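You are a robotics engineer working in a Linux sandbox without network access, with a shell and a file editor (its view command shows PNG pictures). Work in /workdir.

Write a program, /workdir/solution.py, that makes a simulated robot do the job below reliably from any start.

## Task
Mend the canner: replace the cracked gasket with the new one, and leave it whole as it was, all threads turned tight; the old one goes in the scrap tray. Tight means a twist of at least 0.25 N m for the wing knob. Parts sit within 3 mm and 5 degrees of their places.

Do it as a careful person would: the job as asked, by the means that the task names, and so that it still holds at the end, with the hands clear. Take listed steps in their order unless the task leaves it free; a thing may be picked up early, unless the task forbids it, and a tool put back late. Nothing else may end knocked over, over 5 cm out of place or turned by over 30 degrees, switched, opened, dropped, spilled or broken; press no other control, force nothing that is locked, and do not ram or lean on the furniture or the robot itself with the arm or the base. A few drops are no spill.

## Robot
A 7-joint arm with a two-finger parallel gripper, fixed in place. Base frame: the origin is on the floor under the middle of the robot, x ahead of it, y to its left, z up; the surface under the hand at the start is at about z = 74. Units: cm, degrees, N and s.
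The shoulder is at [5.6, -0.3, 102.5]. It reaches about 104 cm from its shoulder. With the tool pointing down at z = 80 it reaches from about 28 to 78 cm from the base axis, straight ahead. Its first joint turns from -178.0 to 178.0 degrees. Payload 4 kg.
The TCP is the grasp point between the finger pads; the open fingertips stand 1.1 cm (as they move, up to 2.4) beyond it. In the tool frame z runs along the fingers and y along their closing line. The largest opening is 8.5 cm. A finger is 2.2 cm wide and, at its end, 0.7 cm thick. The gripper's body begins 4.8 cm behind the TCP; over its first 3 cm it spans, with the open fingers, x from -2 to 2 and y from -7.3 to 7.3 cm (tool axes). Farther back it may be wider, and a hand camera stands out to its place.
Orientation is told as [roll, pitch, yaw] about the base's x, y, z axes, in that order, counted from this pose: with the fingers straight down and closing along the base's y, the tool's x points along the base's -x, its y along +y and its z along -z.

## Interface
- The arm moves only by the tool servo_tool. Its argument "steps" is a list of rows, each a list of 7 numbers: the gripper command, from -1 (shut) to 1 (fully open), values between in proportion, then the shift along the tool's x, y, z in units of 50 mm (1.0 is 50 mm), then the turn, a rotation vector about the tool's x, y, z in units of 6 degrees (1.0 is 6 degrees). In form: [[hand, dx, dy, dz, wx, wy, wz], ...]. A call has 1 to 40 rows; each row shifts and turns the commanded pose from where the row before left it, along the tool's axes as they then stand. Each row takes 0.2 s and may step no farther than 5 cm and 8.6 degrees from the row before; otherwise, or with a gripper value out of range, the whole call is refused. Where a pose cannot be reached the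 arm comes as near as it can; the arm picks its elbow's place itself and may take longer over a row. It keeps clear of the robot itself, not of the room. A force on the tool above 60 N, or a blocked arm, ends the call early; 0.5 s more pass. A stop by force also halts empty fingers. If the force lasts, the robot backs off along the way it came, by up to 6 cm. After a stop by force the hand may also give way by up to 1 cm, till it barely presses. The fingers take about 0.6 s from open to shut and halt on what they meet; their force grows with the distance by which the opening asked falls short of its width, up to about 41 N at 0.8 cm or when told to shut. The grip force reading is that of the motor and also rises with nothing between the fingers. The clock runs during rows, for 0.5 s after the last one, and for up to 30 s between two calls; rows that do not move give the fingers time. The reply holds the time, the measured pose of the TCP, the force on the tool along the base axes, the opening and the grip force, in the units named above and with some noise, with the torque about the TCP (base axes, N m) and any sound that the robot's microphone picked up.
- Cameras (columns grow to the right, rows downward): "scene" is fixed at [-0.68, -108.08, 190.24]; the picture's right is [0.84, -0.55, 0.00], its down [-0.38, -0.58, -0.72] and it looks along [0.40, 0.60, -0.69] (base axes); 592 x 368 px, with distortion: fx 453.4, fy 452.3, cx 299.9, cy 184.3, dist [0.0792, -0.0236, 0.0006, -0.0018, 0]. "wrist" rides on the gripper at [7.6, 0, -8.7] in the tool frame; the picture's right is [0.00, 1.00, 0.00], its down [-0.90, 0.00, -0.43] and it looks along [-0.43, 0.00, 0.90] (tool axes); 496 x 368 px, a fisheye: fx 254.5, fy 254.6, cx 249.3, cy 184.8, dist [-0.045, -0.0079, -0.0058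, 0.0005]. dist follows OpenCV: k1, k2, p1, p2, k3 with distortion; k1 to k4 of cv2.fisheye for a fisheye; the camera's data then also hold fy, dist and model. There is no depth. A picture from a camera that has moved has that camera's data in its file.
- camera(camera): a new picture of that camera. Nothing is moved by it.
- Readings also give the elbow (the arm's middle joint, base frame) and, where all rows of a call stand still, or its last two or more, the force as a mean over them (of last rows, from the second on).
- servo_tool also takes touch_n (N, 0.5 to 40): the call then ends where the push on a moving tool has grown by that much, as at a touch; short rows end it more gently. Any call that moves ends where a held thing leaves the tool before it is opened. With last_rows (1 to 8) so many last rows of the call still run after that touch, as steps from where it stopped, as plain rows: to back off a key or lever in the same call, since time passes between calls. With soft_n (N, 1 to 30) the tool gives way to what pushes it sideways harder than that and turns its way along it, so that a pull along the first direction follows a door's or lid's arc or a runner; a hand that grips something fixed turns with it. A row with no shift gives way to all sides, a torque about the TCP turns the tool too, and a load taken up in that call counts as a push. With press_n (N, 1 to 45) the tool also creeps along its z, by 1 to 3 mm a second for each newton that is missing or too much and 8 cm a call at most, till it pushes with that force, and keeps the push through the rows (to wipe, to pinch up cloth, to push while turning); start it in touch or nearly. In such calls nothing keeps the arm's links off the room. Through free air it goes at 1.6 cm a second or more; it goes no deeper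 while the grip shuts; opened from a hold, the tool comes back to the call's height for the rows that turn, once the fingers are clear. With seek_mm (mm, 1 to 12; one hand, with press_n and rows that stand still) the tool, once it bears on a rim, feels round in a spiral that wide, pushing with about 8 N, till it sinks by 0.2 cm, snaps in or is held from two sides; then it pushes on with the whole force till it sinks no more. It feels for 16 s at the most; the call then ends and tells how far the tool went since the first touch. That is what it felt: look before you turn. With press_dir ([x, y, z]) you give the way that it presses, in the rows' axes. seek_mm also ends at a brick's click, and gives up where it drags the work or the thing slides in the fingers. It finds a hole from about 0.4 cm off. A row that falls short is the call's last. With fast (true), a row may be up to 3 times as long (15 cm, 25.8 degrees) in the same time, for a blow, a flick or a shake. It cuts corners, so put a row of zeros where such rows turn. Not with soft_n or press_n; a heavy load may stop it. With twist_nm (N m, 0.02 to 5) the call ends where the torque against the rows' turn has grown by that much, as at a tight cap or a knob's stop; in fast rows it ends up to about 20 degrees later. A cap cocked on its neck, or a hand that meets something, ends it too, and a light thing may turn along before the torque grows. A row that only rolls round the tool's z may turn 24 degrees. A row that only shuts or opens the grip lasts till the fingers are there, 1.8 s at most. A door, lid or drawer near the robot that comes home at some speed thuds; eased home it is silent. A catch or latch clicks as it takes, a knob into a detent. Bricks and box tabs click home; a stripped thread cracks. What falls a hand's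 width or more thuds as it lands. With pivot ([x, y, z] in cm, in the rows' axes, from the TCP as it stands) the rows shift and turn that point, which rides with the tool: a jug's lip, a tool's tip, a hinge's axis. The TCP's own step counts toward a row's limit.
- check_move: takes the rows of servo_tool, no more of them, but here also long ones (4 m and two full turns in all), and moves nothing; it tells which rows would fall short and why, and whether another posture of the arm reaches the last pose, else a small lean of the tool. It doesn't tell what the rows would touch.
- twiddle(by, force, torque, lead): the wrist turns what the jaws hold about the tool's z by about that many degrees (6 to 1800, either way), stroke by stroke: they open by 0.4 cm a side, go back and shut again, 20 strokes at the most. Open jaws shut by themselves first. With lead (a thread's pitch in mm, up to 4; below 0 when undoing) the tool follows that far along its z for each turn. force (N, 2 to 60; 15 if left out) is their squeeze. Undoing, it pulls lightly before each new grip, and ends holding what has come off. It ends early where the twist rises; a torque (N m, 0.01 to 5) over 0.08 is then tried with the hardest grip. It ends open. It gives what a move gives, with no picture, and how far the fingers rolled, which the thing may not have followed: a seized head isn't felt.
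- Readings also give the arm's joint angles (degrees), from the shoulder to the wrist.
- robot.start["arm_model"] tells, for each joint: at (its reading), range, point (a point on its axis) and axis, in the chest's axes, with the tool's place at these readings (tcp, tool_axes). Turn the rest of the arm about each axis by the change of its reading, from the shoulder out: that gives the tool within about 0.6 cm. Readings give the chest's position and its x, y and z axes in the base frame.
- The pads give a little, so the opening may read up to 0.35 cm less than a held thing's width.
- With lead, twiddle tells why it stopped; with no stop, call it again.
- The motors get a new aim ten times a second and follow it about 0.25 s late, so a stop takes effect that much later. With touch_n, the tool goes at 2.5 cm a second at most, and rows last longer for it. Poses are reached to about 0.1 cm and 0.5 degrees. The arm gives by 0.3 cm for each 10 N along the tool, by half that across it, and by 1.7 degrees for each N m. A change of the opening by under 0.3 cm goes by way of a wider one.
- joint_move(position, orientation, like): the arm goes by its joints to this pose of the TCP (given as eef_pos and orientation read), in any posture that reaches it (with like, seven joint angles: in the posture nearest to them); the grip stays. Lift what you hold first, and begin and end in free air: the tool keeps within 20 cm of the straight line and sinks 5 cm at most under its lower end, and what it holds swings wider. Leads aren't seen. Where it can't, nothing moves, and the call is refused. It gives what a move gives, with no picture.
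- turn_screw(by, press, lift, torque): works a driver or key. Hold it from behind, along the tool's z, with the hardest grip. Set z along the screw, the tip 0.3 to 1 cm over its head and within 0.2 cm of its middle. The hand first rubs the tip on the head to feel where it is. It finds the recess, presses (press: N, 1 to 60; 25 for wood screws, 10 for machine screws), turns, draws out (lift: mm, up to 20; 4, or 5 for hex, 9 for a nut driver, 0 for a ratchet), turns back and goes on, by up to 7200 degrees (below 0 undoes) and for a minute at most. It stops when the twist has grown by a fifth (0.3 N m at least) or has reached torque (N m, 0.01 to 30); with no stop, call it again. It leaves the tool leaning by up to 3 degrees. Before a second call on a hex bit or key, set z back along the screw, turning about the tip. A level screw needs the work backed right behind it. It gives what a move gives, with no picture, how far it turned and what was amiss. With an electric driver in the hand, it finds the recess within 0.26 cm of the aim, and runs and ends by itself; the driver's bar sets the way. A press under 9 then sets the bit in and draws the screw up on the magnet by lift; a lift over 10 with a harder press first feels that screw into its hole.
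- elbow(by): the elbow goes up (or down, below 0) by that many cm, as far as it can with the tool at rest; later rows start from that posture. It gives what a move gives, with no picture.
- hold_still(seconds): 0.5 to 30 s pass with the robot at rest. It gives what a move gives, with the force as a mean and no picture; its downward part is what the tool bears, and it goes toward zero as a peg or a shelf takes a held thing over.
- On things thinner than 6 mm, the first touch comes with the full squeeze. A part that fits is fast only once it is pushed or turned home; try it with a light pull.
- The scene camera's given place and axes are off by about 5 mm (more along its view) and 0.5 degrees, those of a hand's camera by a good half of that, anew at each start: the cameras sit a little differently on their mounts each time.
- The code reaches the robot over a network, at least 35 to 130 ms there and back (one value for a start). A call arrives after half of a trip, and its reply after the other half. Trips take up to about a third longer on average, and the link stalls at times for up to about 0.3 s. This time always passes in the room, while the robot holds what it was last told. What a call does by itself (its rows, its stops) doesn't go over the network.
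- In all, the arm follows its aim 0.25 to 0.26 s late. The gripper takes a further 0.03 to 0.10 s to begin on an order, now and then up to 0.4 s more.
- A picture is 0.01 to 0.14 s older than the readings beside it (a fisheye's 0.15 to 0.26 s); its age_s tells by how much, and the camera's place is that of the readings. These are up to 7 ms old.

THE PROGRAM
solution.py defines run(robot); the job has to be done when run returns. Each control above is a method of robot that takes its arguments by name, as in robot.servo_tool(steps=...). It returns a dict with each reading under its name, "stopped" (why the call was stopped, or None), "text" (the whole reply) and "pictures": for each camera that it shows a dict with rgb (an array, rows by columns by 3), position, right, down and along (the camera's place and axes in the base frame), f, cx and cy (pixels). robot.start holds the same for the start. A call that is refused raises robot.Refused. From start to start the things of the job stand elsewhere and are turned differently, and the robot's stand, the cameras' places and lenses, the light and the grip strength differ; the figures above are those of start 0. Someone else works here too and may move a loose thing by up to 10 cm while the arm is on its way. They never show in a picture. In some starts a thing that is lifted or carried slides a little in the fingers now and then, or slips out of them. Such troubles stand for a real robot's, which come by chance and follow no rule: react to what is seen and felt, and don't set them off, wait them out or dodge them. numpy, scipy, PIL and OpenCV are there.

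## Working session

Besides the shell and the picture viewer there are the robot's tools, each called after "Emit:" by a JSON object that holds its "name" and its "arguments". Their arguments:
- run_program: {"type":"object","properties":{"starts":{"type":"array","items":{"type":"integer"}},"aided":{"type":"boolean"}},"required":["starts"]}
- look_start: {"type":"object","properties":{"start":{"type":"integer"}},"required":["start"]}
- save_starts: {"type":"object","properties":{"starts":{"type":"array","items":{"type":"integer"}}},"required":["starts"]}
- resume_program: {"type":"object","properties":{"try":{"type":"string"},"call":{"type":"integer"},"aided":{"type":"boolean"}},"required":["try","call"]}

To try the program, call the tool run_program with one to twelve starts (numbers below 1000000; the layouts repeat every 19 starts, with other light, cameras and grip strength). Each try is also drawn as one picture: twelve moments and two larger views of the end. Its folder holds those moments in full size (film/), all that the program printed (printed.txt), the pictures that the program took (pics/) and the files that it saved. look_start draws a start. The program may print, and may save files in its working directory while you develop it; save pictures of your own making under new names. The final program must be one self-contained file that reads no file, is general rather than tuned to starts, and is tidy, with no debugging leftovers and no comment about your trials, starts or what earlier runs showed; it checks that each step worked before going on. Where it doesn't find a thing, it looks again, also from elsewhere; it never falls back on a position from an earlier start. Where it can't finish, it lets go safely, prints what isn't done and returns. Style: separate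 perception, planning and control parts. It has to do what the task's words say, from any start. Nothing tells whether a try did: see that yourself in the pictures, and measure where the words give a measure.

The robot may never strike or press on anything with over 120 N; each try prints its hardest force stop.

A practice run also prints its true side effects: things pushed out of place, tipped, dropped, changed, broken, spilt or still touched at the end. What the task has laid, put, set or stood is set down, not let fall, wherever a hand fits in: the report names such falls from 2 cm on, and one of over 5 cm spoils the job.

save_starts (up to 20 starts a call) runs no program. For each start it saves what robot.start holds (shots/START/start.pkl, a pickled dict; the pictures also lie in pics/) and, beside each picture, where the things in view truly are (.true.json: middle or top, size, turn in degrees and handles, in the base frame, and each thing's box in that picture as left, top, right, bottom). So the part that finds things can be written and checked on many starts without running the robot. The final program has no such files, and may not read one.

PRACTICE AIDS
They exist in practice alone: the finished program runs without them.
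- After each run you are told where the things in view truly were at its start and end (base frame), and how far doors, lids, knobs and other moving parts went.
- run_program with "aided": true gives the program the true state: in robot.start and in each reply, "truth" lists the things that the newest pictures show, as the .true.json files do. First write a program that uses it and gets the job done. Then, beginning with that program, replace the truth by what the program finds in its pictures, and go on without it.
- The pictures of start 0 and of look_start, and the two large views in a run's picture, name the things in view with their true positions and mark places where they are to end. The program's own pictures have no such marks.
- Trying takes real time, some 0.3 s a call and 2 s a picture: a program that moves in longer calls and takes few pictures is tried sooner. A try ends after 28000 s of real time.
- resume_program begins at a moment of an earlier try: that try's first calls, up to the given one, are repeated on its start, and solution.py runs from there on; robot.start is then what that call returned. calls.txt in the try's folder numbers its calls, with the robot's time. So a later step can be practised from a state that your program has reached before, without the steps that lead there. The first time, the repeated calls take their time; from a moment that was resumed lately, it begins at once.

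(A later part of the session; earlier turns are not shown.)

Emit:
{"name": "run_program", "arguments": {"starts": [72,73,74,75,57,58,59,60,61,69,70,71], "aided": true}}

```text
start 72: the program ran to its end; ended at 1196 s after 457 calls; force stops 0; side effects: none; picture: runs/023_start72/film.png
truly, at the start (base frame, cm): canner pot middle [73.5, -13.5, 82.3], turned -113.0 degrees; gasket middle [40.5, -1.3, 74.6], turned 103.0 degrees; canner lid middle [73.5, -13.5, 92.9], turned -113.0 degrees; wing knob middle [84.4, -18.2, 91.0], turned -113.0 degrees; wing knob middle [70.5, 0.4, 91.0], turned -113.0 degrees; wing knob middle [61.3, -20.9, 91.0], turned -113.0 degrees; cracked gasket middle [72.1, -12.9, 88.1], turned -113.0 degrees; canner scrap top [40.3, -50.3, 74.4], turned -82.0 degrees
truly, at the end (base frame, cm): canner pot middle [55.7, 20.5, 82.3], turned -113.0 degrees; gasket middle [54.3, 21.0, 88.1], turned 123.0 degrees; canner lid middle [55.6, 20.4, 93.0], turned -113.0 degrees; wing knob middle [66.7, 15.9, 91.0], turned 24.0 degrees; wing knob middle [52.6, 34.3, 91.0], turned -97.0 degrees; wing knob middle [31.1, 7.7, 75.1], turned -113.0 degrees; cracked gasket middle [40.4, -50.4, 75.0], turned 175.0 degrees; canner scrap top [40.3, -50.3, 74.4], turned -82.0 degrees
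Stopped: the hand can't get at the third knob. Not done: screw the knobs back on; tighten the knobs; slide the canner back to its place.

start 73: the program ran to its end; ended at 1373 s after 535 calls; force stops 0; side effects: none; picture: runs/023_start73/film.png
truly, at the start (base frame, cm): canner pot middle [74.0, -5.8, 82.3], turned -42.0 degrees; gasket middle [38.6, -12.9, 74.6], turned 79.0 degrees; canner lid middle [74.0, -5.8, 92.9], turned -42.0 degrees; wing knob middle [81.9, 3.0, 91.0], turned -42.0 degrees; wing knob middle [59.8, -4.1, 91.0], turned -42.0 degrees; wing knob middle [77.1, -19.7, 91.0], turned -42.0 degrees; cracked gasket middle [72.9, -7.0, 88.1], turned -42.0 degrees; canner scrap top [38.3, -44.0, 74.4], turned -85.0 degrees
truly, at the end (base frame, cm): canner pot middle [73.9, -5.7, 82.3], turned -42.0 degrees; canner lid middle [73.9, -5.8, 92.9], turned -42.0 degrees; wing knob middle [81.9, 3.0, 91.0], turned 36.0 degrees; wing knob middle [59.8, -4.0, 91.0], turned 29.0 degrees; wing knob middle [76.9, -19.6, 91.0], turned 16.0 degrees; cracked gasket middle [38.3, -44.0, 75.0], turned -60.0 degrees; canner scrap top [38.2, -44.0, 74.4], turned -85.0 degrees
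The gasket is replaced, the knobs are tight and the canner is back in its place.

start 74: the program ran to its end; ended at 1459 s after 549 calls; force stops 0; side effects: none; picture: runs/023_start74/film.png
truly, at the start (base frame, cm): canner pot middle [70.9, -1.2, 82.3], turned -80.0 degrees; gasket middle [40.6, 10.2, 74.6], turned 97.0 degrees; canner lid middle [70.9, -1.2, 92.9], turned -80.0 degrees; wing knob middle [82.6, 0.8, 91.0], turned -80.0 degrees; wing knob middle [60.8, 8.8, 91.0], turned -80.0 degrees; wing knob middle [64.8, -14.1, 91.0], turned -80.0 degrees; cracked gasket middle [69.4, -1.5, 88.1], turned -80.0 degrees; canner scrap top [52.8, -49.2, 74.4], turned -73.0 degrees
truly, at the end (base frame, cm): canner pot middle [70.9, -1.3, 82.3], turned -80.0 degrees; canner lid middle [70.9, -1.3, 92.9], turned -80.0 degrees; wing knob middle [82.6, 0.8, 91.0], turned 35.0 degrees; wing knob middle [60.8, 8.6, 91.0], turned 41.0 degrees; wing knob middle [64.9, -14.2, 91.0], turned 23.0 degrees; cracked gasket middle [52.7, -49.2, 75.0], turned -79.0 degrees; canner scrap top [52.8, -49.2, 74.4], turned -73.0 degrees
The gasket is replaced, the knobs are tight and the canner is back in its place.

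start 75: the program ran to its end; ended at 1514 s after 571 calls; force stops 0; side effects: none; picture: runs/023_start75/film.png
truly, at the start (base frame, cm): canner pot middle [74.4, 3.2, 82.3], turned -113.0 degrees; gasket middle [41.6, 15.4, 74.6], turned -172.0 degrees; canner lid middle [74.5, 3.2, 92.9], turned -113.0 degrees; wing knob middle [85.4, -1.4, 91.0], turned -113.0 degrees; wing knob middle [71.4, 17.1, 91.0], turned -113.0 degrees; wing knob middle [62.4, -4.3, 91.0], turned -113.0 degrees; cracked gasket middle [73.0, 3.8, 88.1], turned -113.0 degrees; canner scrap top [43.6, -34.2, 74.4], turned -90.0 degrees
truly, at the end (base frame, cm): canner pot middle [74.5, 3.0, 82.3], turned -113.0 degrees; gasket middle [73.0, 3.5, 88.1], turned -163.0 degrees; canner lid middle [74.6, 3.0, 92.9], turned -113.0 degrees; wing knob middle [85.4, -1.7, 91.0], turned 33.0 degrees; wing knob middle [71.4, 16.8, 91.0], turned -123.0 degrees; wing knob middle [62.4, -4.5, 91.0], turned -77.0 degrees; cracked gasket middle [43.6, -34.2, 75.0], turned -153.0 degrees; canner scrap top [43.6, -34.2, 74.4], turned -90.0 degrees
The gasket is replaced, the knobs are tight and the canner is back in its place.

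start 57: the program ran to its end; ended at 1501 s after 569 calls; force stops 0; side effects: none; picture: runs/023_start57/film.png
truly, at the start (base frame, cm): canner pot middle [75.1, -3.7, 82.3], turned -66.0 degrees; gasket middle [41.5, 3.2, 74.6], turned -163.0 degrees; canner lid middle [75.1, -3.7, 92.9], turned -66.0 degrees; wing knob middle [85.9, 1.2, 91.0], turned -66.0 degrees; wing knob middle [62.8, 3.5, 91.0], turned -66.0 degrees; wing knob middle [72.4, -17.7, 91.0], turned -66.0 degrees; cracked gasket middle [73.7, -4.3, 88.1], turned -66.0 degrees; canner scrap top [42.6, -47.9, 74.4], turned -90.0 degrees
truly, at the end (base frame, cm): canner pot middle [75.1, -3.4, 82.3], turned -65.0 degrees; gasket middle [73.7, -4.1, 88.1], turned -117.0 degrees; canner lid middle [75.1, -3.5, 92.9], turned -65.0 degrees; wing knob middle [85.9, 1.6, 91.0], turned 76.0 degrees; wing knob middle [62.8, 3.7, 91.0], turned -77.0 degrees; wing knob middle [72.6, -17.4, 91.0], turned -106.0 degrees; cracked gasket middle [42.7, -47.9, 75.0], turned -116.0 degrees; canner scrap top [42.6, -47.9, 74.4], turned -90.0 degrees
The gasket is replaced, the knobs are tight and the canner is back in its place.

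start 58: the program ran to its end; ended at 1561 s after 571 calls; force stops 0; side effects: none; picture: runs/023_start58/film.png
truly, at the start (base frame, cm): canner pot middle [72.4, -10.1, 82.3], turned -85.0 degrees; gasket middle [41.1, 3.5, 74.6], turned -108.0 degrees; canner lid middle [72.5, -10.1, 92.9], turned -85.0 degrees; wing knob middle [84.3, -9.0, 91.0], turned -85.0 degrees; wing knob middle [63.2, 0.7, 91.0], turned -85.0 degrees; wing knob middle [65.3, -22.4, 91.0], turned -85.0 degrees; cracked gasket middle [70.9, -10.2, 88.1], turned -85.0 degrees; canner scrap top [40.9, -54.2, 74.4], turned -87.0 degrees
truly, at the end (base frame, cm): canner pot middle [72.5, -10.1, 82.3], turned -85.0 degrees; gasket middle [70.9, -10.3, 88.1], turned -108.0 degrees; canner lid middle [72.5, -10.0, 92.9], turned -85.0 degrees; wing knob middle [84.3, -9.1, 91.0], turned -103.0 degrees; wing knob middle [63.3, 0.8, 91.0], turned 160.0 degrees; wing knob middle [65.3, -22.4, 91.0], turned 79.0 degrees; cracked gasket middle [41.1, -54.2, 75.0], turned -106.0 degrees; canner scrap top [40.9, -54.3, 74.4], turned -87.0 degrees
The gasket is replaced, the knobs are tight and the canner is back in its place.

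start 59: the program ran to its end; ended at 1449 s after 557 calls; force stops 0; side effects: none; picture: runs/023_start59/film.png
truly, at the start (base frame, cm): canner pot middle [70.8, 17.1, 82.3], turned -95.0 degrees; gasket middle [40.8, 4.2, 74.6], turned -174.0 degrees; canner lid middle [70.9, 17.1, 92.9], turned -95.0 degrees; wing knob middle [82.7, 16.1, 91.0], turned -95.0 degrees; wing knob middle [63.6, 29.3, 91.0], turned -95.0 degrees; wing knob middle [61.7, 6.2, 91.0], turned -95.0 degrees; cracked gasket middle [69.3, 17.2, 88.1], turned -95.0 degrees; canner scrap top [39.6, -43.3, 74.4], turned -88.0 degrees
truly, at the end (base frame, cm): canner pot middle [70.9, 17.2, 82.3], turned -95.0 degrees; gasket middle [69.5, 17.2, 88.1], turned 177.0 degrees; canner lid middle [71.0, 17.2, 92.9], turned -95.0 degrees; wing knob middle [82.8, 16.1, 91.0], turned -110.0 degrees; wing knob middle [63.8, 29.4, 91.0], turned -90.0 degrees; wing knob middle [61.7, 6.3, 91.0], turned -109.0 degrees; cracked gasket middle [39.7, -43.3, 75.0], turned -164.0 degrees; canner scrap top [39.6, -43.3, 74.4], turned -88.0 degrees
The gasket is replaced, the knobs are tight and the canner is back in its place.

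start 60: the program ran to its end; ended at 1431 s after 561 calls; force stops 0; side effects: none; picture: runs/023_start60/film.png
truly, at the start (base frame, cm): canner pot middle [73.6, -0.1, 82.3], turned -38.0 degrees; gasket middle [38.9, 17.0, 74.6], turned -97.0 degrees; canner lid middle [73.6, -0.1, 92.9], turned -38.0 degrees; wing knob middle [81.0, 9.2, 91.0], turned -38.0 degrees; wing knob middle [59.4, 0.7, 91.0], turned -38.0 degrees; wing knob middle [77.6, -13.8, 91.0], turned -38.0 degrees; cracked gasket middle [72.7, -1.3, 88.1], turned -38.0 degrees; canner scrap top [39.6, -51.9, 74.4], turned -97.0 degrees
truly, at the end (base frame, cm): canner pot middle [73.5, -0.2, 82.3], turned -38.0 degrees; gasket middle [72.7, -1.2, 88.1], turned -130.0 degrees; canner lid middle [73.6, -0.2, 92.9], turned -39.0 degrees; wing knob middle [81.0, 9.2, 91.0], turned 55.0 degrees; wing knob middle [59.4, 0.6, 91.0], turned 46.0 degrees; wing knob middle [77.5, -13.8, 91.0], turned 37.0 degrees; cracked gasket middle [39.6, -52.0, 75.0], turned -89.0 degrees; canner scrap top [39.6, -51.9, 74.4], turned -97.0 degrees
The gasket is replaced, the knobs are tight and the canner is back in its place.

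start 61: the program ran to its end; ended at 1410 s after 536 calls; force stops 0; side effects: none; picture: runs/023_start61/film.png
truly, at the start (base frame, cm): canner pot middle [73.5, 13.4, 82.3], turned -52.0 degrees; gasket middle [39.9, 34.8, 74.6], turned 95.0 degrees; canner lid middle [73.5, 13.4, 92.9], turned -52.0 degrees; wing knob middle [82.9, 20.7, 91.0], turned -52.0 degrees; wing knob middle [59.9, 17.4, 91.0], turned -52.0 degrees; wing knob middle [74.3, -0.8, 91.0], turned -52.0 degrees; cracked gasket middle [72.3, 12.4, 88.1], turned -52.0 degrees; canner scrap top [41.4, -38.8, 74.4], turned -86.0 degrees
truly, at the end (base frame, cm): canner pot middle [73.5, 13.4, 82.3], turned -52.0 degrees; gasket middle [72.3, 12.6, 88.1], turned 47.0 degrees; canner lid middle [73.6, 13.5, 92.9], turned -52.0 degrees; wing knob middle [82.8, 20.8, 91.0], turned 45.0 degrees; wing knob middle [59.9, 17.5, 91.0], turned 47.0 degrees; wing knob middle [74.2, -0.8, 91.0], turned 30.0 degrees; cracked gasket middle [41.5, -38.7, 75.0], turned -82.0 degrees; canner scrap top [41.4, -38.8, 74.4], turned -86.0 degrees
The gasket is replaced, the knobs are tight and the canner is back in its place.

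start 69: the program ran to its end; ended at 1430 s after 547 calls; force stops 0; side effects: none; picture: runs/023_start69/film.png
truly, at the start (base frame, cm): canner pot middle [69.3, 3.5, 82.3], turned -85.0 degrees; gasket middle [38.3, 7.3, 74.6], turned -72.0 degrees; canner lid middle [69.3, 3.5, 92.9], turned -85.0 degrees; wing knob middle [81.1, 4.6, 91.0], turned -85.0 degrees; wing knob middle [60.0, 14.3, 91.0], turned -85.0 degrees; wing knob middle [62.2, -8.8, 91.0], turned -85.0 degrees; cracked gasket middle [67.8, 3.4, 88.1], turned -85.0 degrees; canner scrap top [41.0, -46.2, 74.4], turned -108.0 degrees; scrap tray middle [41.0, -46.2, 75.1], turned -108.0 degrees
truly, at the end (base frame, cm): canner pot middle [69.4, 3.3, 82.3], turned -85.0 degrees; canner lid middle [69.4, 3.4, 92.9], turned -84.0 degrees; wing knob middle [81.2, 4.5, 91.0], turned 34.0 degrees; wing knob middle [60.1, 14.1, 91.0], turned 43.0 degrees; wing knob middle [62.3, -9.0, 91.0], turned 18.0 degrees; cracked gasket middle [41.0, -46.3, 75.0], turned -124.0 degrees; canner scrap top [41.0, -46.2, 74.4], turned -108.0 degrees
The gasket is replaced, the knobs are tight and the canner is back in its place.

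start 70: the program ran to its end; ended at 1621 s after 624 calls; force stops 0; side effects: none; picture: runs/023_start70/film.png
truly, at the start (base frame, cm): canner pot middle [68.5, -20.8, 82.3], turned -95.0 degrees; gasket middle [38.2, -11.2, 74.6], turned -73.0 degrees; canner lid middle [68.6, -20.7, 92.9], turned -95.0 degrees; wing knob middle [80.4, -21.8, 91.0], turned -95.0 degrees; wing knob middle [61.4, -8.5, 91.0], turned -95.0 degrees; wing knob middle [59.4, -31.6, 91.0], turned -95.0 degrees; cracked gasket middle [67.1, -20.6, 88.1], turned -95.0 degrees; canner scrap top [44.5, -61.7, 74.4], turned -104.0 degrees
truly, at the end (base frame, cm): canner pot middle [68.7, -20.5, 82.3], turned -95.0 degrees; gasket middle [67.2, -20.4, 88.1], turned -34.0 degrees; canner lid middle [68.7, -20.5, 92.9], turned -95.0 degrees; wing knob middle [80.6, -21.6, 91.0], turned -82.0 degrees; wing knob middle [61.5, -8.3, 91.0], turned -105.0 degrees; wing knob middle [59.5, -31.4, 91.0], turned 89.0 degrees; cracked gasket middle [44.6, -61.7, 75.0], turned -55.0 degrees; canner scrap top [44.5, -61.7, 74.4], turned -104.0 degrees
The gasket is replaced, the knobs are tight and the canner is back in its place.

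start 71: the program ran to its end; ended at 1569 s after 591 calls; force stops 0; side effects: none; picture: runs/023_start71/film.png
truly, at the start (base frame, cm): canner pot middle [73.0, -1.6, 82.3], turned -74.0 degrees; gasket middle [41.1, 8.4, 74.6], turned -91.0 degrees; canner lid middle [73.1, -1.6, 92.9], turned -74.0 degrees; wing knob middle [84.5, 1.6, 91.0], turned -74.0 degrees; wing knob middle [62.0, 7.4, 91.0], turned -74.0 degrees; wing knob middle [68.3, -15.0, 91.0], turned -74.0 degrees; cracked gasket middle [71.6, -2.0, 88.1], turned -74.0 degrees; canner scrap top [44.9, -41.3, 74.4], turned -86.0 degrees
truly, at the end (base frame, cm): canner pot middle [73.1, -1.7, 82.3], turned -74.0 degrees; gasket middle [71.7, -2.1, 88.1], turned -140.0 degrees; canner lid middle [73.1, -1.6, 92.9], turned -75.0 degrees; wing knob middle [84.6, 1.5, 91.0], turned 8.0 degrees; wing knob middle [62.1, 7.3, 91.0], turned 17.0 degrees; wing knob middle [68.3, -15.1, 91.0], turned -2.0 degrees; cracked gasket middle [45.0, -41.2, 75.0], turned -65.0 degrees; canner scrap top [44.9, -41.3, 74.4], turned -86.0 degrees
The gasket is replaced, the knobs are tight and the canner is back in its place.
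```

```bash
cd /workdir; python3 tmp/ev.py 023 | cut -c1-220; sed -n '/STEP screw the knobs/,$p' runs/023_start72/log.txt | grep -v "= search" | tail -75 | cut -c1-250
```

```text
== 023_start57
    lay the new ga 307 TILT gask(46.2,28.8,89.2,-117,T4)
    lay the new ga 307 < look_at_load 0.65
    slide the cann 569 END left [] t 1501.0 calls 569 pics 91
== 023_start58
    slide the cann 571 END left [] t 1561.0 calls 571 pics 92
== 023_start59
    take the knobs 165 < look_at_load 0.47
    lay the new ga 302 < close_in False
    lay the new ga 302 < take False
    slide the cann 557 END left [] t 1448.7 calls 557 pics 90
== 023_start60
    lay the new ga 319 < look_at_load 0.37
    slide the cann 561 END left [] t 1430.9 calls 561 pics 89
== 023_start61
    lay the new ga 297 < look_at_load 0.38
    slide the cann 536 END left [] t 1409.5 calls 536 pics 89
== 023_start69
    slide the cann 547 END left [] t 1429.5 calls 547 pics 89
== 023_start70
    screw the knob 472 < start_thread False
    slide the cann 623 < slide_canner False
    slide the cann 624 END left [] t 1621.3 calls 624 pics 94
== 023_start71
    put the lid ba 345 < look_at_load 0.46
    screw the knob 463 < take False
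    slide the cann 591 END left [] t 1568.5 calls 591 pics 96
== 023_start72
    lay the new ga 304 TILT gask(54.3,20.9,88.5,122,T5)
    lay the new ga 304 < look_at_load 0.75
    screw the knob 445 #445 se38 t=1165.5 p=[44.93,3.STOP<stopped in row 26: the held thing left the tool; the commanded pose is now > NEW {'heard', 'stopped in row 26'}
    screw the knob 445 TILT knob(31.1,7.7,73.2,-113,T90)
    screw the knob 445 ! bring: Dropped
    screw the knob 445 ! start_thread: Dropped
    screw the knob 456 ! plan_awkward_grip: Trouble the hand can't get at the third knob
    screw the knob 456 ! right_knob: Trouble the hand can't get at the third knob
    screw the knob 456 ! take_knob: Trouble the hand can't get at the third knob
    screw the knob 456 ! fit_knobs: Trouble the hand can't get at the third knob
    screw the knob 457 END left ['screw the knobs back on', 'tighten the knobs', 'slide the canner back to its place'] t 1196.1 calls 457 pics 81
== 023_start73
    lay the new ga 296 TILT gask(59.8,2.5,88.6,102,T4)
    lay the new ga 296 < look_at_load 0.42
    lay the new ga 299 TILT gask(59.9,3.0,87.5,103,T4)
    lay the new ga 299 < set_down 0.75
    put the lid ba 318 < look_at_load 0.47
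    slide the cann 535 END left [] t 1373.1 calls 535 pics 86
== 023_start74
    slide the cann 549 END left [] t 1459.3 calls 549 pics 86
== 023_start75
    slide the cann 571 END left [] t 1514.0 calls 571 pics 98
           TRUE pot(54.3,21.1,74.0,-113) gask(54.3,21.0,87.5,123) lid(54.2,21.0,88.7,-113) knob(66.7,15.9,89.6,24) knob(52.6,34.3,89.6,-97) knob(48.0,-19.1,74.0,158) old(40.4,-50.4,74.4,175)
        = fit_outline [v73 v74] Outline [53.9,20.96,88.7,-112.42,0.,0.] [1,1,0,4,0,0] -> Fit([54.3,21.05,88.7,-112.46,0.,0.] sup=0.87) 
        = fit_outline [v73 v74] Outline [53.9,20.96,88.7,-112.42,0.,0.] [1 1 1 4 3 3] -> Fit([54.29,21.05,88.69,-112.47,-0.01,-0.01] sup=0.87) 
      < locate [54.3,21.05,88.7,-112.46,0.,0.]
    < locate_canner [54.3,21.05,87.5,-112.46,0.,0.]
  < stud .
  > take_knob third knob
    > right_knob third knob
      > locate third knob [0]
        #435 se21 t=1144.7 p=[48.35,-18.83,82.99] o=[-0.2,-0.2,156.2] F=[0.1,0.8,0.1] mF=[-0.43,-0.07,-0.33] T=[0.02,-0.01,-0.02] w=8.51 g=0.1 j=[7,44,50,102,-40,55,36] 
        #436 v75  
           TRUE pot(54.3,21.1,74.0,-113) gask(54.3,21.0,87.5,123) lid(54.2,21.0,88.7,-113) knob(66.7,15.9,89.6,24) knob(52.6,34.3,89.6,-97) knob(48.0,-19.1,74.0,158) old(40.4,-50.4,74.4,175) tray(40.3,-50.3,74.0,-82)
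        = fit_knob [v75] -> [[48.13,-19.13,74.2,157.71,-2.14,-1.65] 0.74] (2.3s)
      < locate [48.13,-19.13,74.,157.71,0.,0.]
      = plan_knob_grip third knob -> [48.13,-19.13,76.65,157.71,0.,0.] 
    < right_knob [48.13,-19.13,76.65,157.71,0.,0.]
    #437 se9 t=1149.5 p=[48.31,-19.18,81.04] o=[-0.2,-0.2,157.9] F=[-0.2,0.0,0.2] mF=[-0.13,0.03,0.45] T=[-0.03,-0.01,-0.01] w=4.82 g=0.1 j=[6,46,48,102,-43,53,40] 
    #438 v76  
       TRUE pot(54.3,21.1,74.0,-113) gask(54.3,21.0,87.5,123) lid(54.2,21.0,88.7,-113) knob(66.7,15.9,89.6,24) knob(52.6,34.3,89.6,-97) knob(48.0,-19.1,74.0,158) old(40.4,-50.4,74.4,175) tray(40.3,-50.3,74.0,-82)
    = fit_knob [v76] -> [[48.03,-19.05,74.,158.22,0.,0.] 0.77] 
    = plan_knob_grip third knob -> [48.03,-19.05,76.65,158.22,0.,0.] 
    > take third knob [48.03,-19.05,76.65,158.22,0.,0.]
      > close_in [[48.03,-19.05,81.15,158.22,0.,0.] [48.03,-19.05,76.65,158.22,0.,0.]] 4.80
        #439 se13 t=1153.0 p=[48.19,-19.05,81.07] o=[-0.2,-0.2,158.4] F=[0.1,-1.5,1.1] mF=[0.26,0.1,0.22] T=[0.04,0.03,0.01] w=4.82 g=0.1 j=[5,45,48,102,-42,52,40] 
        #440 se9 touch_n=6 t=1155.5 p=[48.21,-18.96,76.61] o=[-0.2,-0.2,158.4] F=[0.7,0.2,-0.4] T=[-0.01,-0.04,-0.01] w=4.82 g=0.1 j=[4,50,45,104,-47,47,44] 
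        #441 se1 t=1156.3 p=[48.13,-19.03,76.62] o=[-0.2,-0.2,158.4] F=[-0.3,-0.3,0.7] T=[0.0,-0.02,-0.02] w=4.82 g=0.1 j=[3,50,45,104,-47,47,44] 
        #442 se1 t=1157.1 p=[48.08,-19.03,76.66] o=[-0.2,-0.1,157.9] F=[1.1,0.5,0.8] T=[-0.03,0.0,-0.02] w=4.82 g=0.1 j=[4,50,45,104,-47,47,44] 
      < close_in True
      #443 se1 t=1158.2 p=[48.06,-19.02,76.62] o=[-0.2,-0.2,157.9] F=[-0.6,-0.8,-0.1] mF=[-0.08,-0.18,-0.07] T=[0.0,-0.01,0.0] w=2.39 g=40.2 j=[4,50,45,104,-47,47,44] 
    < take True
  < take_knob True
  > lift 2.00
    #444 se5 t=1159.8 p=[47.98,-19.14,78.73] o=[-0.2,-0.2,157.9] F=[-0.5,0.2,0.6] T=[0.01,-0.02,-0.01] w=2.39 g=40.7 j=[4,48,46,104,-45,49,42] 
  > start_thread feel=False
    > bring [43.67,12.89,91.1,299.11,0.,0.]
      #445 se38 t=1165.5 p=[44.93,3.71,98.49] o=[0.2,-0.2,-100.9] F=[0.5,0.4,0.2] T=[-0.04,-0.01,0.0] w=0.0 g=33.0 heard=thud j=[32,16,33,102,-9,65,84] STOP<stopped in row 26: the held thing left the tool; the commanded pose is now > NEW {'heard', 's
         TRUE pot(54.3,21.1,74.0,-113) gask(54.3,21.0,87.5,123) lid(54.2,21.0,88.7,-113) knob(66.7,15.9,89.6,24) knob(52.6,34.3,89.6,-97) knob(31.1,7.7,73.2,-113,T90) old(40.4,-50.4,74.4,175)
    ! bring: Dropped 
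  ! start_thread: Dropped 
  > lose_load
    > let_go 4.50
      #446 se7 t=1167.9 p=[44.91,3.67,102.95] o=[0.2,-0.2,-101.1] F=[-0.9,0.0,-0.1] T=[0.02,-0.02,-0.01] w=4.48 g=0.1 j=[32,13,33,96,-7,72,82] 
  > take_knob third knob
    > right_knob third knob
      > locate third knob [0]
        #447 se19 t=1172.3 p=[44.88,3.62,90.58] o=[0.0,0.0,-174.8] F=[-0.1,0.2,0.2] mF=[0.13,0.0,-0.39] T=[0.0,0.01,0.02] w=8.46 g=0.0 j=[36,24,42,110,-20,53,21] 
        #448 v77  
           TRUE pot(54.3,21.1,74.0,-113) gask(54.3,21.0,87.5,123) lid(54.2,21.0,88.7,-113) knob(66.7,15.9,89.6,24) knob(52.6,34.3,89.6,-97) knob(31.1,7.7,73.2,-113,T90) old(40.4,-50.4,74.4,175)
        = fit_knob [v77] -> [[32.53,7.18,75.24,-103.76,-41.61,-82.82] 0.60] (2.3s)
        #449 se15 t=1178.3 p=[35.73,8.03,90.18] o=[0.1,0.0,-140.3] F=[-0.1,-0.1,-0.4] mF=[-0.34,-0.12,0.28] T=[0.01,-0.02,-0.01] w=8.46 g=0.1 j=[44,13,35,124,-10,45,37] 
        #450 v78  
           TRUE pot(54.3,21.1,74.0,-113) gask(54.3,21.0,87.5,123) lid(54.2,21.0,88.7,-113) knob(66.7,15.9,89.6,24) knob(52.6,34.3,89.6,-97) knob(31.1,7.7,73.2,-113,T90) old(40.4,-50.4,74.4,175)
        = fit_knob [v78] -> [[32.58,7.32,75.33,-83.87,-33.57,-84.83] 0.73] (2.4s)
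      < locate [32.58,7.32,75.41,-83.87,-33.57,-84.83]
      = plan_knob_grip third knob -> None 
      > locate third knob [-90 0 90]
        #451 se11 t=1183.7 p=[35.77,8.12,90.47] o=[0.0,0.1,-164.9] F=[0.4,0.3,1.1] mF=[-0.03,-0.29,-0.15] T=[0.03,0.0,0.03] w=8.46 g=0.1 j=[50,14,42,124,-12,46,15] 
        #452 v79  
           TRUE pot(54.3,21.1,74.0,-113) gask(54.3,21.0,87.5,123) lid(54.2,21.0,88.7,-113) knob(66.7,15.9,89.6,24) knob(52.6,34.3,89.6,-97) knob(31.1,7.7,73.2,-113,T90) old(40.4,-50.4,74.4,175)
        #453 se7 t=1185.9 p=[35.75,8.12,90.41] o=[-0.2,0.1,-75.0] F=[-0.6,0.4,-0.6] mF=[-0.11,0.29,0.04] T=[-0.04,0.07,0.03] w=8.46 g=0.1 j=[-8,14,-27,122,9,46,80] 
        #454 v80  
           TRUE pot(54.3,21.1,74.0,-113) gask(54.3,21.0,87.5,123) lid(54.2,21.0,88.7,-113) knob(66.7,15.9,89.6,24) knob(52.6,34.3,89.6,-97) knob(31.1,7.7,73.2,-113,T90) old(40.4,-50.4,74.4,175)
        #455 se12 t=1189.3 p=[35.72,8.08,90.34] o=[0.0,0.2,104.9] F=[0.2,-0.7,0.3] mF=[-0.01,0.27,0.14] T=[0.01,-0.01,0.0] w=8.46 g=0.1 j=[75,29,83,125,-35,56,-47] 
        #456 v81  
           TRUE pot(54.3,21.1,74.0,-113) gask(54.3,21.0,87.5,123) lid(54.2,21.0,88.7,-113) knob(66.7,15.9,89.6,24) knob(52.6,34.3,89.6,-97) knob(31.1,7.7,73.2,-113,T90) old(40.4,-50.4,74.4,175)
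        = fit_knob [v80 v81 v79] -> [[32.47,7.25,75.08,-91.49,-35.24,-84.1] 0.69] (3.5s)
      < locate [32.47,7.25,75.22,-91.49,-35.24,-84.1]
      = plan_knob_grip third knob -> None 
      ! plan_awkward_grip: Trouble the hand can't get at the third knob
    ! right_knob: Trouble the hand can't get at the third knob
  ! take_knob: Trouble the hand can't get at the third knob
! fit_knobs: Trouble the hand can't get at the third knob
> withdraw
  #457 se9 t=1196.1 p=[35.75,8.12,111.97] o=[0.0,0.1,105.0] F=[-0.4,-0.3,0.1] mF=[-0.05,-0.06,0.57] T=[-0.02,-0.01,-0.03] w=8.46 g=0.0 j=[99,21,112,95,-19,93,-61] 
END left ['screw the knobs back on', 'tighten the knobs', 'slide the canner back to its place'] t 1196.1 calls 457 pics 81
```

View /workdir/runs/023_start72/film.png

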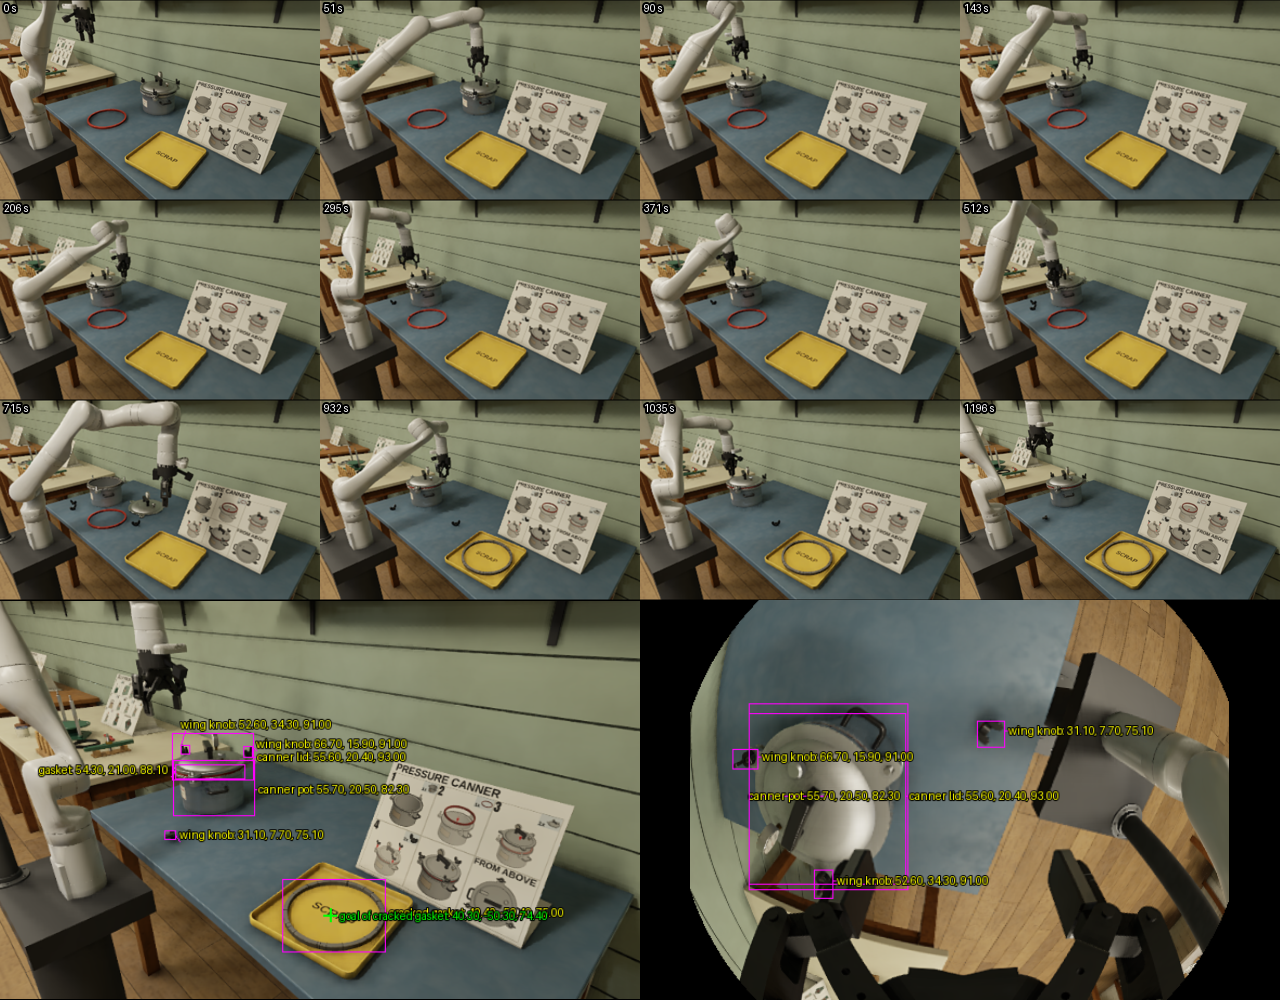

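```bash
cd /workdir && for f in runs/023_*/log.txt; do echo "== $f"; grep -m1 "< locate_canner" $f; sed -n '/STEP slide the canner/,$p' $f | grep "> slide_canner\|< locate_canner\|< slide" | cut -c1-120; done; sed -n '/STEP slide the canner/,$p' runs/023_start70/log.txt | sed -n '/> slide_canner/,$p' | grep -v "= search\|TRUE\|= fit" | cut -c1-200 | head -90
```

```text
== runs/023_start57/log.txt
  < locate_canner [73.75,-4.38,87.5,-65.61,0.,0.]
  < locate_canner [46.25,28.69,87.5,-65.24,0.,0.]
  > slide_canner [73.77,-4.36,87.5,-65.68,0.,0.] tolerance=0.25
    < locate_canner [73.86,-4.05,87.5,-65.74,0.,0.]
    < locate_canner [73.75,-4.2,87.5,-65.12,0.,0.]
  < slide_canner True
== runs/023_start58/log.txt
  < locate_canner [70.83,-10.11,87.5,-85.17,0.,0.]
  < locate_canner [47.83,28.85,87.5,-87.51,0.,0.]
  > slide_canner [70.84,-10.1,87.5,-85.28,0.,0.] tolerance=0.25
    < locate_canner [70.87,-10.05,87.5,-85.88,0.,0.]
  < slide_canner True
== runs/023_start59/log.txt
  < locate_canner [69.4,17.18,87.5,-94.99,0.,0.]
  < locate_canner [50.43,28.9,87.5,-94.73,0.,0.]
  > slide_canner [69.41,17.18,87.5,-95.01,0.,0.] tolerance=0.25
    < locate_canner [69.61,17.32,87.5,-95.12,0.,0.]
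  < slide_canner True
== runs/023_start60/log.txt
  < locate_canner [72.62,-1.34,87.5,-38.78,0.,0.]
  < locate_canner [59.9,-1.33,87.5,-38.67,0.,0.]
  > slide_canner [72.61,-1.34,87.5,-38.76,0.,0.] tolerance=0.25
    < locate_canner [72.55,-1.45,87.5,-38.95,0.,0.]
  < slide_canner True
== runs/023_start61/log.txt
  < locate_canner [72.39,12.38,87.5,-51.98,0.,0.]
  < locate_canner [58.4,11.01,87.5,-31.74,0.,0.]
  > slide_canner [72.4,12.38,87.5,-52.02,0.,0.] tolerance=0.25
    < locate_canner [72.44,12.51,87.5,-51.79,0.,0.]
  < slide_canner True
== runs/023_start69/log.txt
  < locate_canner [67.8,3.38,87.5,-84.49,0.,0.]
  < locate_canner [54.27,-14.39,87.5,-83.44,0.,0.]
  > slide_canner [67.8,3.38,87.5,-84.5,0.,0.] tolerance=0.25
    < locate_canner [67.92,3.24,87.5,-84.19,0.,0.]
  < slide_canner True
== runs/023_start70/log.txt
  < locate_canner [67.14,-20.53,87.5,-94.92,0.,0.]
  < locate_canner [53.95,10.53,87.5,-93.48,0.,0.]
  > slide_canner [67.14,-20.52,87.5,-94.8,0.,0.] tolerance=0.25
    < locate_canner [67.36,-20.23,87.5,-94.77,0.,0.]
    < locate_canner [67.3,-20.28,87.5,-94.86,0.,0.]
    < locate_canner [67.3,-20.28,87.5,-94.43,0.,0.]
    < locate_canner [67.3,-20.3,87.5,-94.49,0.,0.]
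  < slide_canner False
== runs/023_start71/log.txt
  < locate_canner [71.63,-1.85,87.5,-74.41,0.,0.]
  < locate_canner [58.15,-10.19,87.5,-56.17,0.,0.]
  > slide_canner [71.63,-1.86,87.5,-74.51,0.,0.] tolerance=0.25
    < locate_canner [71.7,-1.89,87.5,-74.78,0.,0.]
  < slide_canner True
== runs/023_start72/log.txt
  < locate_canner [72.13,-12.86,87.5,-113.27,0.,0.]
== runs/023_start73/log.txt
  < locate_canner [72.86,-7.01,87.5,-42.14,0.,0.]
  < locate_canner [60.07,2.58,87.5,-20.19,0.,0.]
  > slide_canner [72.88,-7.04,87.5,-42.24,0.,0.] tolerance=0.25
    < locate_canner [72.83,-6.98,87.5,-42.23,0.,0.]
  < slide_canner True
== runs/023_start74/log.txt
  < locate_canner [69.32,-1.45,87.5,-79.88,0.,0.]
  < locate_canner [53.72,-12.47,87.5,-80.89,0.,0.]
  > slide_canner [69.32,-1.45,87.5,-79.9,0.,0.] tolerance=0.25
    < locate_canner [69.34,-1.51,87.5,-79.95,0.,0.]
  < slide_canner True
== runs/023_start75/log.txt
  < locate_canner [73.16,3.8,87.5,-112.75,0.,0.]
  < locate_canner [56.66,-4.98,87.5,-112.5,0.,0.]
  > slide_canner [73.16,3.79,87.5,-112.79,0.,0.] tolerance=0.25
    < locate_canner [73.26,3.58,87.5,-112.88,0.,0.]
  < slide_canner True
  > slide_canner [67.14,-20.52,87.5,-94.8,0.,0.] tolerance=0.25
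    > take lid [53.95,10.53,95.75,266.52,0.,0.]
      > close_in [[53.95,10.53,100.25,266.52,0.,0.] [53.95,10.53,95.75,266.52,0.,0.]] 5.00
        #567 el0 by=20 t=1501.7 p=[53.89,10.49,103.95] o=[0.0,0.2,-77.6] F=[-0.8,0.1,0.2] T=[-0.03,0.01,0.05] w=8.53 g=0.0 SHORT<row 1> j=[3,26,-14,74,6,80,85] 
        #568 se10 t=1504.3 p=[53.92,10.51,100.27] o=[-0.1,0.2,-93.4] F=[0.8,0.1,0.1] mF=[0.12,-0.17,-0.2] T=[-0.02,-0.06,0.0] w=5.01 g=0.1 j=[5,27,-11,79,5,74,70] 
        #569 se9 touch_n=6 t=1506.9 p=[53.97,10.49,95.64] o=[-0.1,0.2,-93.4] F=[-0.1,-0.2,-0.3] T=[-0.02,0.04,-0.01] w=5.01 g=0.1 j=[5,30,-11,85,6,66,70] 
        #570 se1 t=1507.7 p=[53.96,10.5,95.76] o=[0.0,0.2,-93.4] F=[-0.8,-0.3,0.0] T=[0.04,-0.02,0.04] w=5.01 g=0.1 j=[5,30,-11,84,6,66,70] 
      < close_in True
      #571 se1 t=1508.9 p=[53.86,10.49,95.79] o=[-0.1,0.2,-93.4] F=[-2.7,-0.1,0.9] mF=[-1.64,-0.18,0.78] T=[-0.02,0.19,0.02] w=2.22 g=32.2 j=[5,29,-11,85,6,67,70] 
    < take True
    > drag [[53.95,10.53,95.75,266.52,0.,0.],[60.54,-5.,95.75,265.86,0.,0.],[67.14,-20.52,95.75,265.2,0.,0.]]
      #572 se2 t=1509.9 p=[53.86,10.49,95.79] o=[-0.1,0.2,-93.4] F=[-2.5,1.1,-8.0] T=[0.03,0.14,0.02] w=2.22 g=31.3 j=[5,29,-11,85,6,67,70] 
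      #573 se34 touch_n=25 t=1524.0 p=[67.17,-20.12,95.91] o=[-0.1,0.4,-94.1] F=[-1.4,6.1,-7.3] T=[0.07,-0.16,0.08] w=2.22 g=32.3 j=[-21,52,-8,41,6,87,102] 
      #574 se1 t=1524.8 p=[67.25,-20.22,95.88] o=[-0.1,0.3,-94.8] F=[-0.8,8.1,-5.1] T=[0.15,-0.02,0.25] w=2.22 g=32.1 j=[-21,52,-8,40,6,88,101] 
      #575 se1 t=1525.6 p=[67.24,-20.31,95.89] o=[0.0,0.3,-95.0] F=[1.0,8.6,-5.4] T=[0.34,-0.09,0.14] w=2.22 g=32.2 j=[-21,52,-8,40,6,87,101] 
      #576 se1 t=1526.6 p=[67.24,-20.34,95.89] o=[0.1,0.3,-95.0] F=[0.7,8.1,-3.5] T=[0.07,0.0,0.03] w=2.22 g=31.7 j=[-21,52,-8,41,6,87,101] 
      > let_go 5.00
        #577 se7 t=1529.7 p=[66.99,-21.07,100.37] o=[-0.1,-0.1,-95.5] F=[0.0,-1.2,0.4] T=[0.03,0.01,0.0] w=5.03 g=0.1 j=[-21,53,-8,32,6,96,102] 
    > locate_canner
      > locate lid [-90 90]
        #578 se10 t=1532.3 p=[67.0,-21.05,104.09] o=[0.0,-0.1,-109.1] F=[0.2,0.7,-1.3] mF=[-0.13,-0.15,0.13] T=[-0.02,-0.01,0.02] w=8.52 g=0.1 j=[-20,54,-6,21,5,105,89] 
        #579 v87  
        #580 se12 t=1536.6 p=[67.0,-21.06,104.0] o=[-0.3,-0.1,71.1] F=[0.2,-0.8,0.3] mF=[-0.08,-0.34,0.44] T=[-0.01,0.01,-0.01] w=8.52 g=0.1 j=[-16,54,14,23,-12,104,-87] 
        #581 v88  
      < locate [67.36,-20.23,88.7,-94.77,0.,0.]
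    < locate_canner [67.36,-20.23,87.5,-94.77,0.,0.]
    > take lid [67.36,-20.23,95.75,85.23,0.,0.]
      > close_in [[67.36,-20.23,100.25,85.23,0.,0.] [67.36,-20.23,95.75,85.23,0.,0.]] 5.00
        #582 se10 t=1539.8 p=[67.33,-20.21,100.29] o=[-0.2,-0.1,85.4] F=[0.5,-0.1,0.4] mF=[-0.2,-0.24,-0.37] T=[-0.02,0.01,-0.02] w=5.03 g=0.0 j=[-15,52,12,33,-10,95,-73] 
        #583 se9 touch_n=6 t=1542.4 p=[67.3,-20.25,95.76] o=[-0.2,-0.1,85.4] F=[0.1,-0.4,0.5] T=[0.01,0.0,-0.01] w=5.03 g=0.1 j=[-14,52,15,42,-12,87,-71] 
      < close_in True
      #584 se1 t=1543.6 p=[67.27,-20.26,95.76] o=[-0.2,-0.1,85.3] F=[-1.8,-0.7,-0.4] mF=[-0.66,0.1,-0.19] T=[0.0,-0.05,-0.04] w=2.2 g=31.8 j=[-14,52,15,42,-12,87,-71] 
    < take True
    > drag [[67.36,-20.23,95.75,85.23,0.,0.],[67.25,-20.38,95.75,85.21,0.,0.],[67.14,-20.52,95.75,85.2,0.,0.]]
      #585 se2 t=1544.6 p=[67.27,-20.26,95.76] o=[-0.1,-0.1,85.3] F=[-0.4,0.2,-9.9] T=[-0.04,-0.08,0.01] w=2.2 g=32.2 j=[-14,52,15,42,-12,87,-71] 
      #586 se6 touch_n=25 t=1546.4 p=[67.27,-20.26,95.77] o=[-0.1,-0.1,85.2] F=[1.3,3.0,-10.7] T=[-0.08,-0.06,-0.13] w=2.2 g=31.4 j=[-14,52,15,42,-12,87,-71] 
      #587 se1 t=1547.2 p=[67.26,-20.26,95.77] o=[-0.1,-0.1,85.3] F=[5.4,4.9,-9.6] T=[-0.09,0.06,-0.17] w=2.2 g=32.0 j=[-14,52,15,42,-12,87,-71] 
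      #588 se1 t=1548.0 p=[67.21,-20.32,95.75] o=[-0.1,-0.3,85.5] F=[5.2,6.5,-10.4] T=[0.02,0.18,-0.1] w=2.2 g=31.8 j=[-14,52,15,42,-12,87,-71] 
      #589 se1 t=1548.9 p=[67.2,-20.33,95.76] o=[-0.1,-0.3,85.5] F=[2.1,6.8,0.0] T=[-0.02,0.16,-0.11] w=2.2 g=31.9 j=[-14,52,15,42,-12,87,-71] 
      > let_go 5.00
        #590 se7 t=1551.5 p=[66.94,-20.9,100.19] o=[0.0,0.2,85.0] F=[0.3,0.1,0.2] T=[-0.01,-0.01,0.0] w=5.04 g=0.1 j=[-15,52,16,34,-12,95,-72] 
    > locate_canner
      > locate lid [-90 90]
        #591 se10 t=1554.2 p=[66.96,-20.89,103.99] o=[-0.1,0.2,71.1] F=[-0.3,-0.3,-1.1] mF=[0.39,0.28,-0.25] T=[0.01,0.03,-0.01] w=8.51 g=0.1 j=[-16,53,17,23,-14,104,-86] 
        #592 v89  
        #593 se12 t=1558.4 p=[66.92,-20.9,104.01] o=[-0.1,-0.1,-108.9] F=[-0.2,0.0,-0.4] mF=[-0.01,0.29,-0.36] T=[0.0,0.01,0.01] w=8.51 g=0.1 j=[-21,55,-14,22,12,105,87] 
        #594 v90  
      < locate [67.3,-20.28,88.7,-94.86,0.,0.]
    < locate_canner [67.3,-20.28,87.5,-94.86,0.,0.]
    > take lid [67.3,-20.28,95.75,85.14,0.,0.]
      > close_in [[67.3,-20.28,100.25,85.14,0.,0.] [67.3,-20.28,95.75,85.14,0.,0.]] 5.00
        #595 se40 t=1567.7 p=[67.36,-20.25,103.98] o=[-0.4,0.0,84.9] F=[-0.1,-0.3,0.0] T=[-0.01,-0.03,-0.03] w=5.02 g=0.1 j=[-17,54,6,23,-5,104,-75] 
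        #596 se6 t=1569.5 p=[67.3,-20.08,100.26] o=[-0.2,-0.1,85.0] F=[-0.5,-0.1,0.2] mF=[-0.05,0.01,0.09] T=[0.0,0.01,-0.01] w=5.02 g=0.1 j=[-17,52,6,33,-5,95,-75] 
        #597 se9 touch_n=6 t=1572.0 p=[67.29,-20.25,95.8] o=[-0.1,-0.1,85.0] F=[0.9,0.4,1.0] T=[0.0,0.01,-0.04] w=5.02 g=0.0 j=[-16,52,6,41,-5,87,-74] 
      < close_in True
      #598 se1 t=1573.3 p=[67.22,-20.25,95.85] o=[-0.1,-0.1,85.1] F=[-2.6,1.2,-0.3] mF=[-1.75,0.42,0.02] T=[0.02,0.16,0.07] w=2.21 g=31.6 j=[-16,52,6,42,-5,87,-74] 
    < take True
    > drag [[67.3,-20.28,95.75,85.14,0.,0.],[67.22,-20.4,95.75,85.17,0.,0.],[67.14,-20.52,95.75,85.2,0.,0.]]
      #599 se2 t=1574.3 p=[67.22,-20.25,95.85] o=[0.0,-0.1,85.2] F=[-2.0,0.2,-4.8] T=[-0.08,-0.11,0.03] w=2.21 g=31.6 j=[-16,52,6,41,-5,87,-74] 
      #600 se6 touch_n=25 t=1576.2 p=[67.22,-20.25,95.86] o=[0.0,-0.1,85.3] F=[2.1,2.1,-9.0] T=[-0.14,-0.18,0.0] w=2.21 g=32.2 j=[-16,52,6,41,-5,87,-74] 
      #601 se1 t=1577.0 p=[67.22,-20.25,95.86] o=[0.0,-0.2,85.3] F=[4.2,5.0,-6.6] T=[-0.01,0.16,-0.03] w=2.21 g=31.8 j=[-16,52,6,41,-5,87,-74] 
      #602 se1 t=1577.8 p=[67.21,-20.26,95.86] o=[0.0,-0.3,85.4] F=[2.3,7.0,-7.2] T=[-0.03,-0.03,-0.08] w=2.21 g=31.3 j=[-17,52,6,41,-5,87,-74] 
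      #603 se1 t=1578.7 p=[67.21,-20.27,95.86] o=[-0.1,-0.4,85.4] F=[2.7,8.1,-0.2] T=[0.05,0.22,-0.07] w=2.21 g=31.6 j=[-17,52,6,41,-5,87,-74] 
      > let_go 5.00
        #604 se7 t=1581.3 p=[67.01,-20.88,100.3] o=[0.0,0.1,84.9] F=[-0.2,0.2,-0.7] T=[-0.01,-0.03,0.0] w=5.01 g=0.1 j=[-17,52,7,33,-5,96,-74] 
    > locate_canner
      > locate lid [-90 90]
        #605 se10 t=1583.9 p=[67.09,-20.81,104.07] o=[-0.1,0.2,71.2] F=[0.7,0.2,0.7] mF=[0.13,-0.39,0.3] T=[-0.01,0.03,-0.02] w=8.51 g=0.1 j=[-17,54,9,22,-7,104,-88] 
        #606 v91  
        #607 se12 t=1588.2 p=[67.04,-20.82,104.03] o=[-0.1,-0.1,-108.8] F=[-0.5,-0.1,0.3] mF=[-0.19,-0.14,-0.28] T=[0.0,-0.02,0.0] w=8.51 g=0.1 j=[-21,55,-11,21,9,105,88] 
        #608 v92  
      < locate [67.3,-20.28,88.7,-94.43,0.,0.]
    < locate_canner [67.3,-20.28,87.5,-94.43,0.,0.]
    > take lid [67.3,-20.28,95.75,85.57,0.,0.]
      > close_in [[67.3,-20.28,100.25,85.57,0.,0.] [67.3,-20.28,95.75,85.57,0.,0.]] 5.00
        #609 se40 t=1597.7 p=[67.32,-20.21,104.05] o=[-0.4,0.2,85.6] F=[-0.7,-1.2,0.4] T=[0.02,-0.02,0.0] w=5.05 g=0.1 j=[-17,53,8,23,-7,104,-74] 
        #610 se6 t=1599.6 p=[67.26,-20.13,100.34] o=[0.1,0.0,85.6] F=[-0.1,-1.5,0.3] mF=[-0.1,-0.23,-0.3] T=[0.04,0.03,0.03] w=5.05 g=0.1 j=[-17,52,5,32,-4,96,-75] 
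        #611 se9 touch_n=6 t=1602.2 p=[67.3,-20.13,95.74] o=[0.2,0.0,85.6] F=[-0.1,0.3,0.1] T=[-0.02,0.02,0.0] w=5.05 g=0.1 j=[-17,52,5,41,-4,87,-74] 
        #612 se1 t=1603.0 p=[67.36,-20.29,95.78] o=[0.1,0.0,85.6] F=[0.0,0.5,0.2] T=[-0.03,0.03,0.02] w=5.05 g=0.1 j=[-17,52,5,41,-4,87,-74] 
      < close_in True
      #613 se1 t=1604.2 p=[67.22,-20.29,95.77] o=[0.2,0.0,85.6] F=[-2.7,0.4,1.3] mF=[-1.87,0.42,0.27] T=[0.03,0.23,-0.05] w=2.17 g=31.5 j=[-17,52,5,41,-4,87,-74] 
    < take True
    > drag [[67.3,-20.28,95.75,85.57,0.,0.],[67.22,-20.4,95.75,85.38,0.,0.],[67.14,-20.52,95.75,85.2,0.,0.]]
      #614 se2 t=1605.2 p=[67.22,-20.29,95.77] o=[0.2,-0.1,85.5] F=[-1.7,2.1,-6.9] T=[-0.07,-0.3,-0.03] w=2.17 g=31.9 j=[-17,52,5,41,-4,87,-74] 
      #615 se6 touch_n=25 t=1607.0 p=[67.22,-20.29,95.78] o=[0.1,-0.1,85.4] F=[1.0,2.6,-9.4] T=[-0.08,-0.25,0.15] w=2.17 g=32.0 j=[-17,52,5,41,-4,87,-74] 
      #616 se1 t=1607.8 p=[67.22,-20.29,95.78] o=[0.2,-0.2,85.4] F=[0.3,5.6,-10.0] T=[-0.03,0.07,0.07] w=2.17 g=31.5 j=[-17,52,5,41,-4,87,-74] 
      #617 se1 t=1608.7 p=[67.22,-20.3,95.78] o=[0.2,-0.3,85.4] F=[0.3,6.6,-9.7] T=[-0.1,-0.22,0.03] w=2.17 g=32.4 j=[-17,52,5,41,-4,87,-74] 
      #618 se1 t=1609.5 p=[67.22,-20.3,95.78] o=[0.1,-0.3,85.4] F=[0.4,5.3,-0.7] T=[0.05,0.17,0.0] w=2.17 g=32.1 j=[-17,52,5,41,-4,87,-74] 
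      > let_go 5.00
        #619 se7 t=1612.1 p=[67.04,-20.75,100.34] o=[0.0,-0.3,84.9] F=[0.2,-0.1,0.8] T=[-0.01,0.05,0.0] w=5.05 g=0.2 j=[-18,52,5,32,-4,96,-75] 
```

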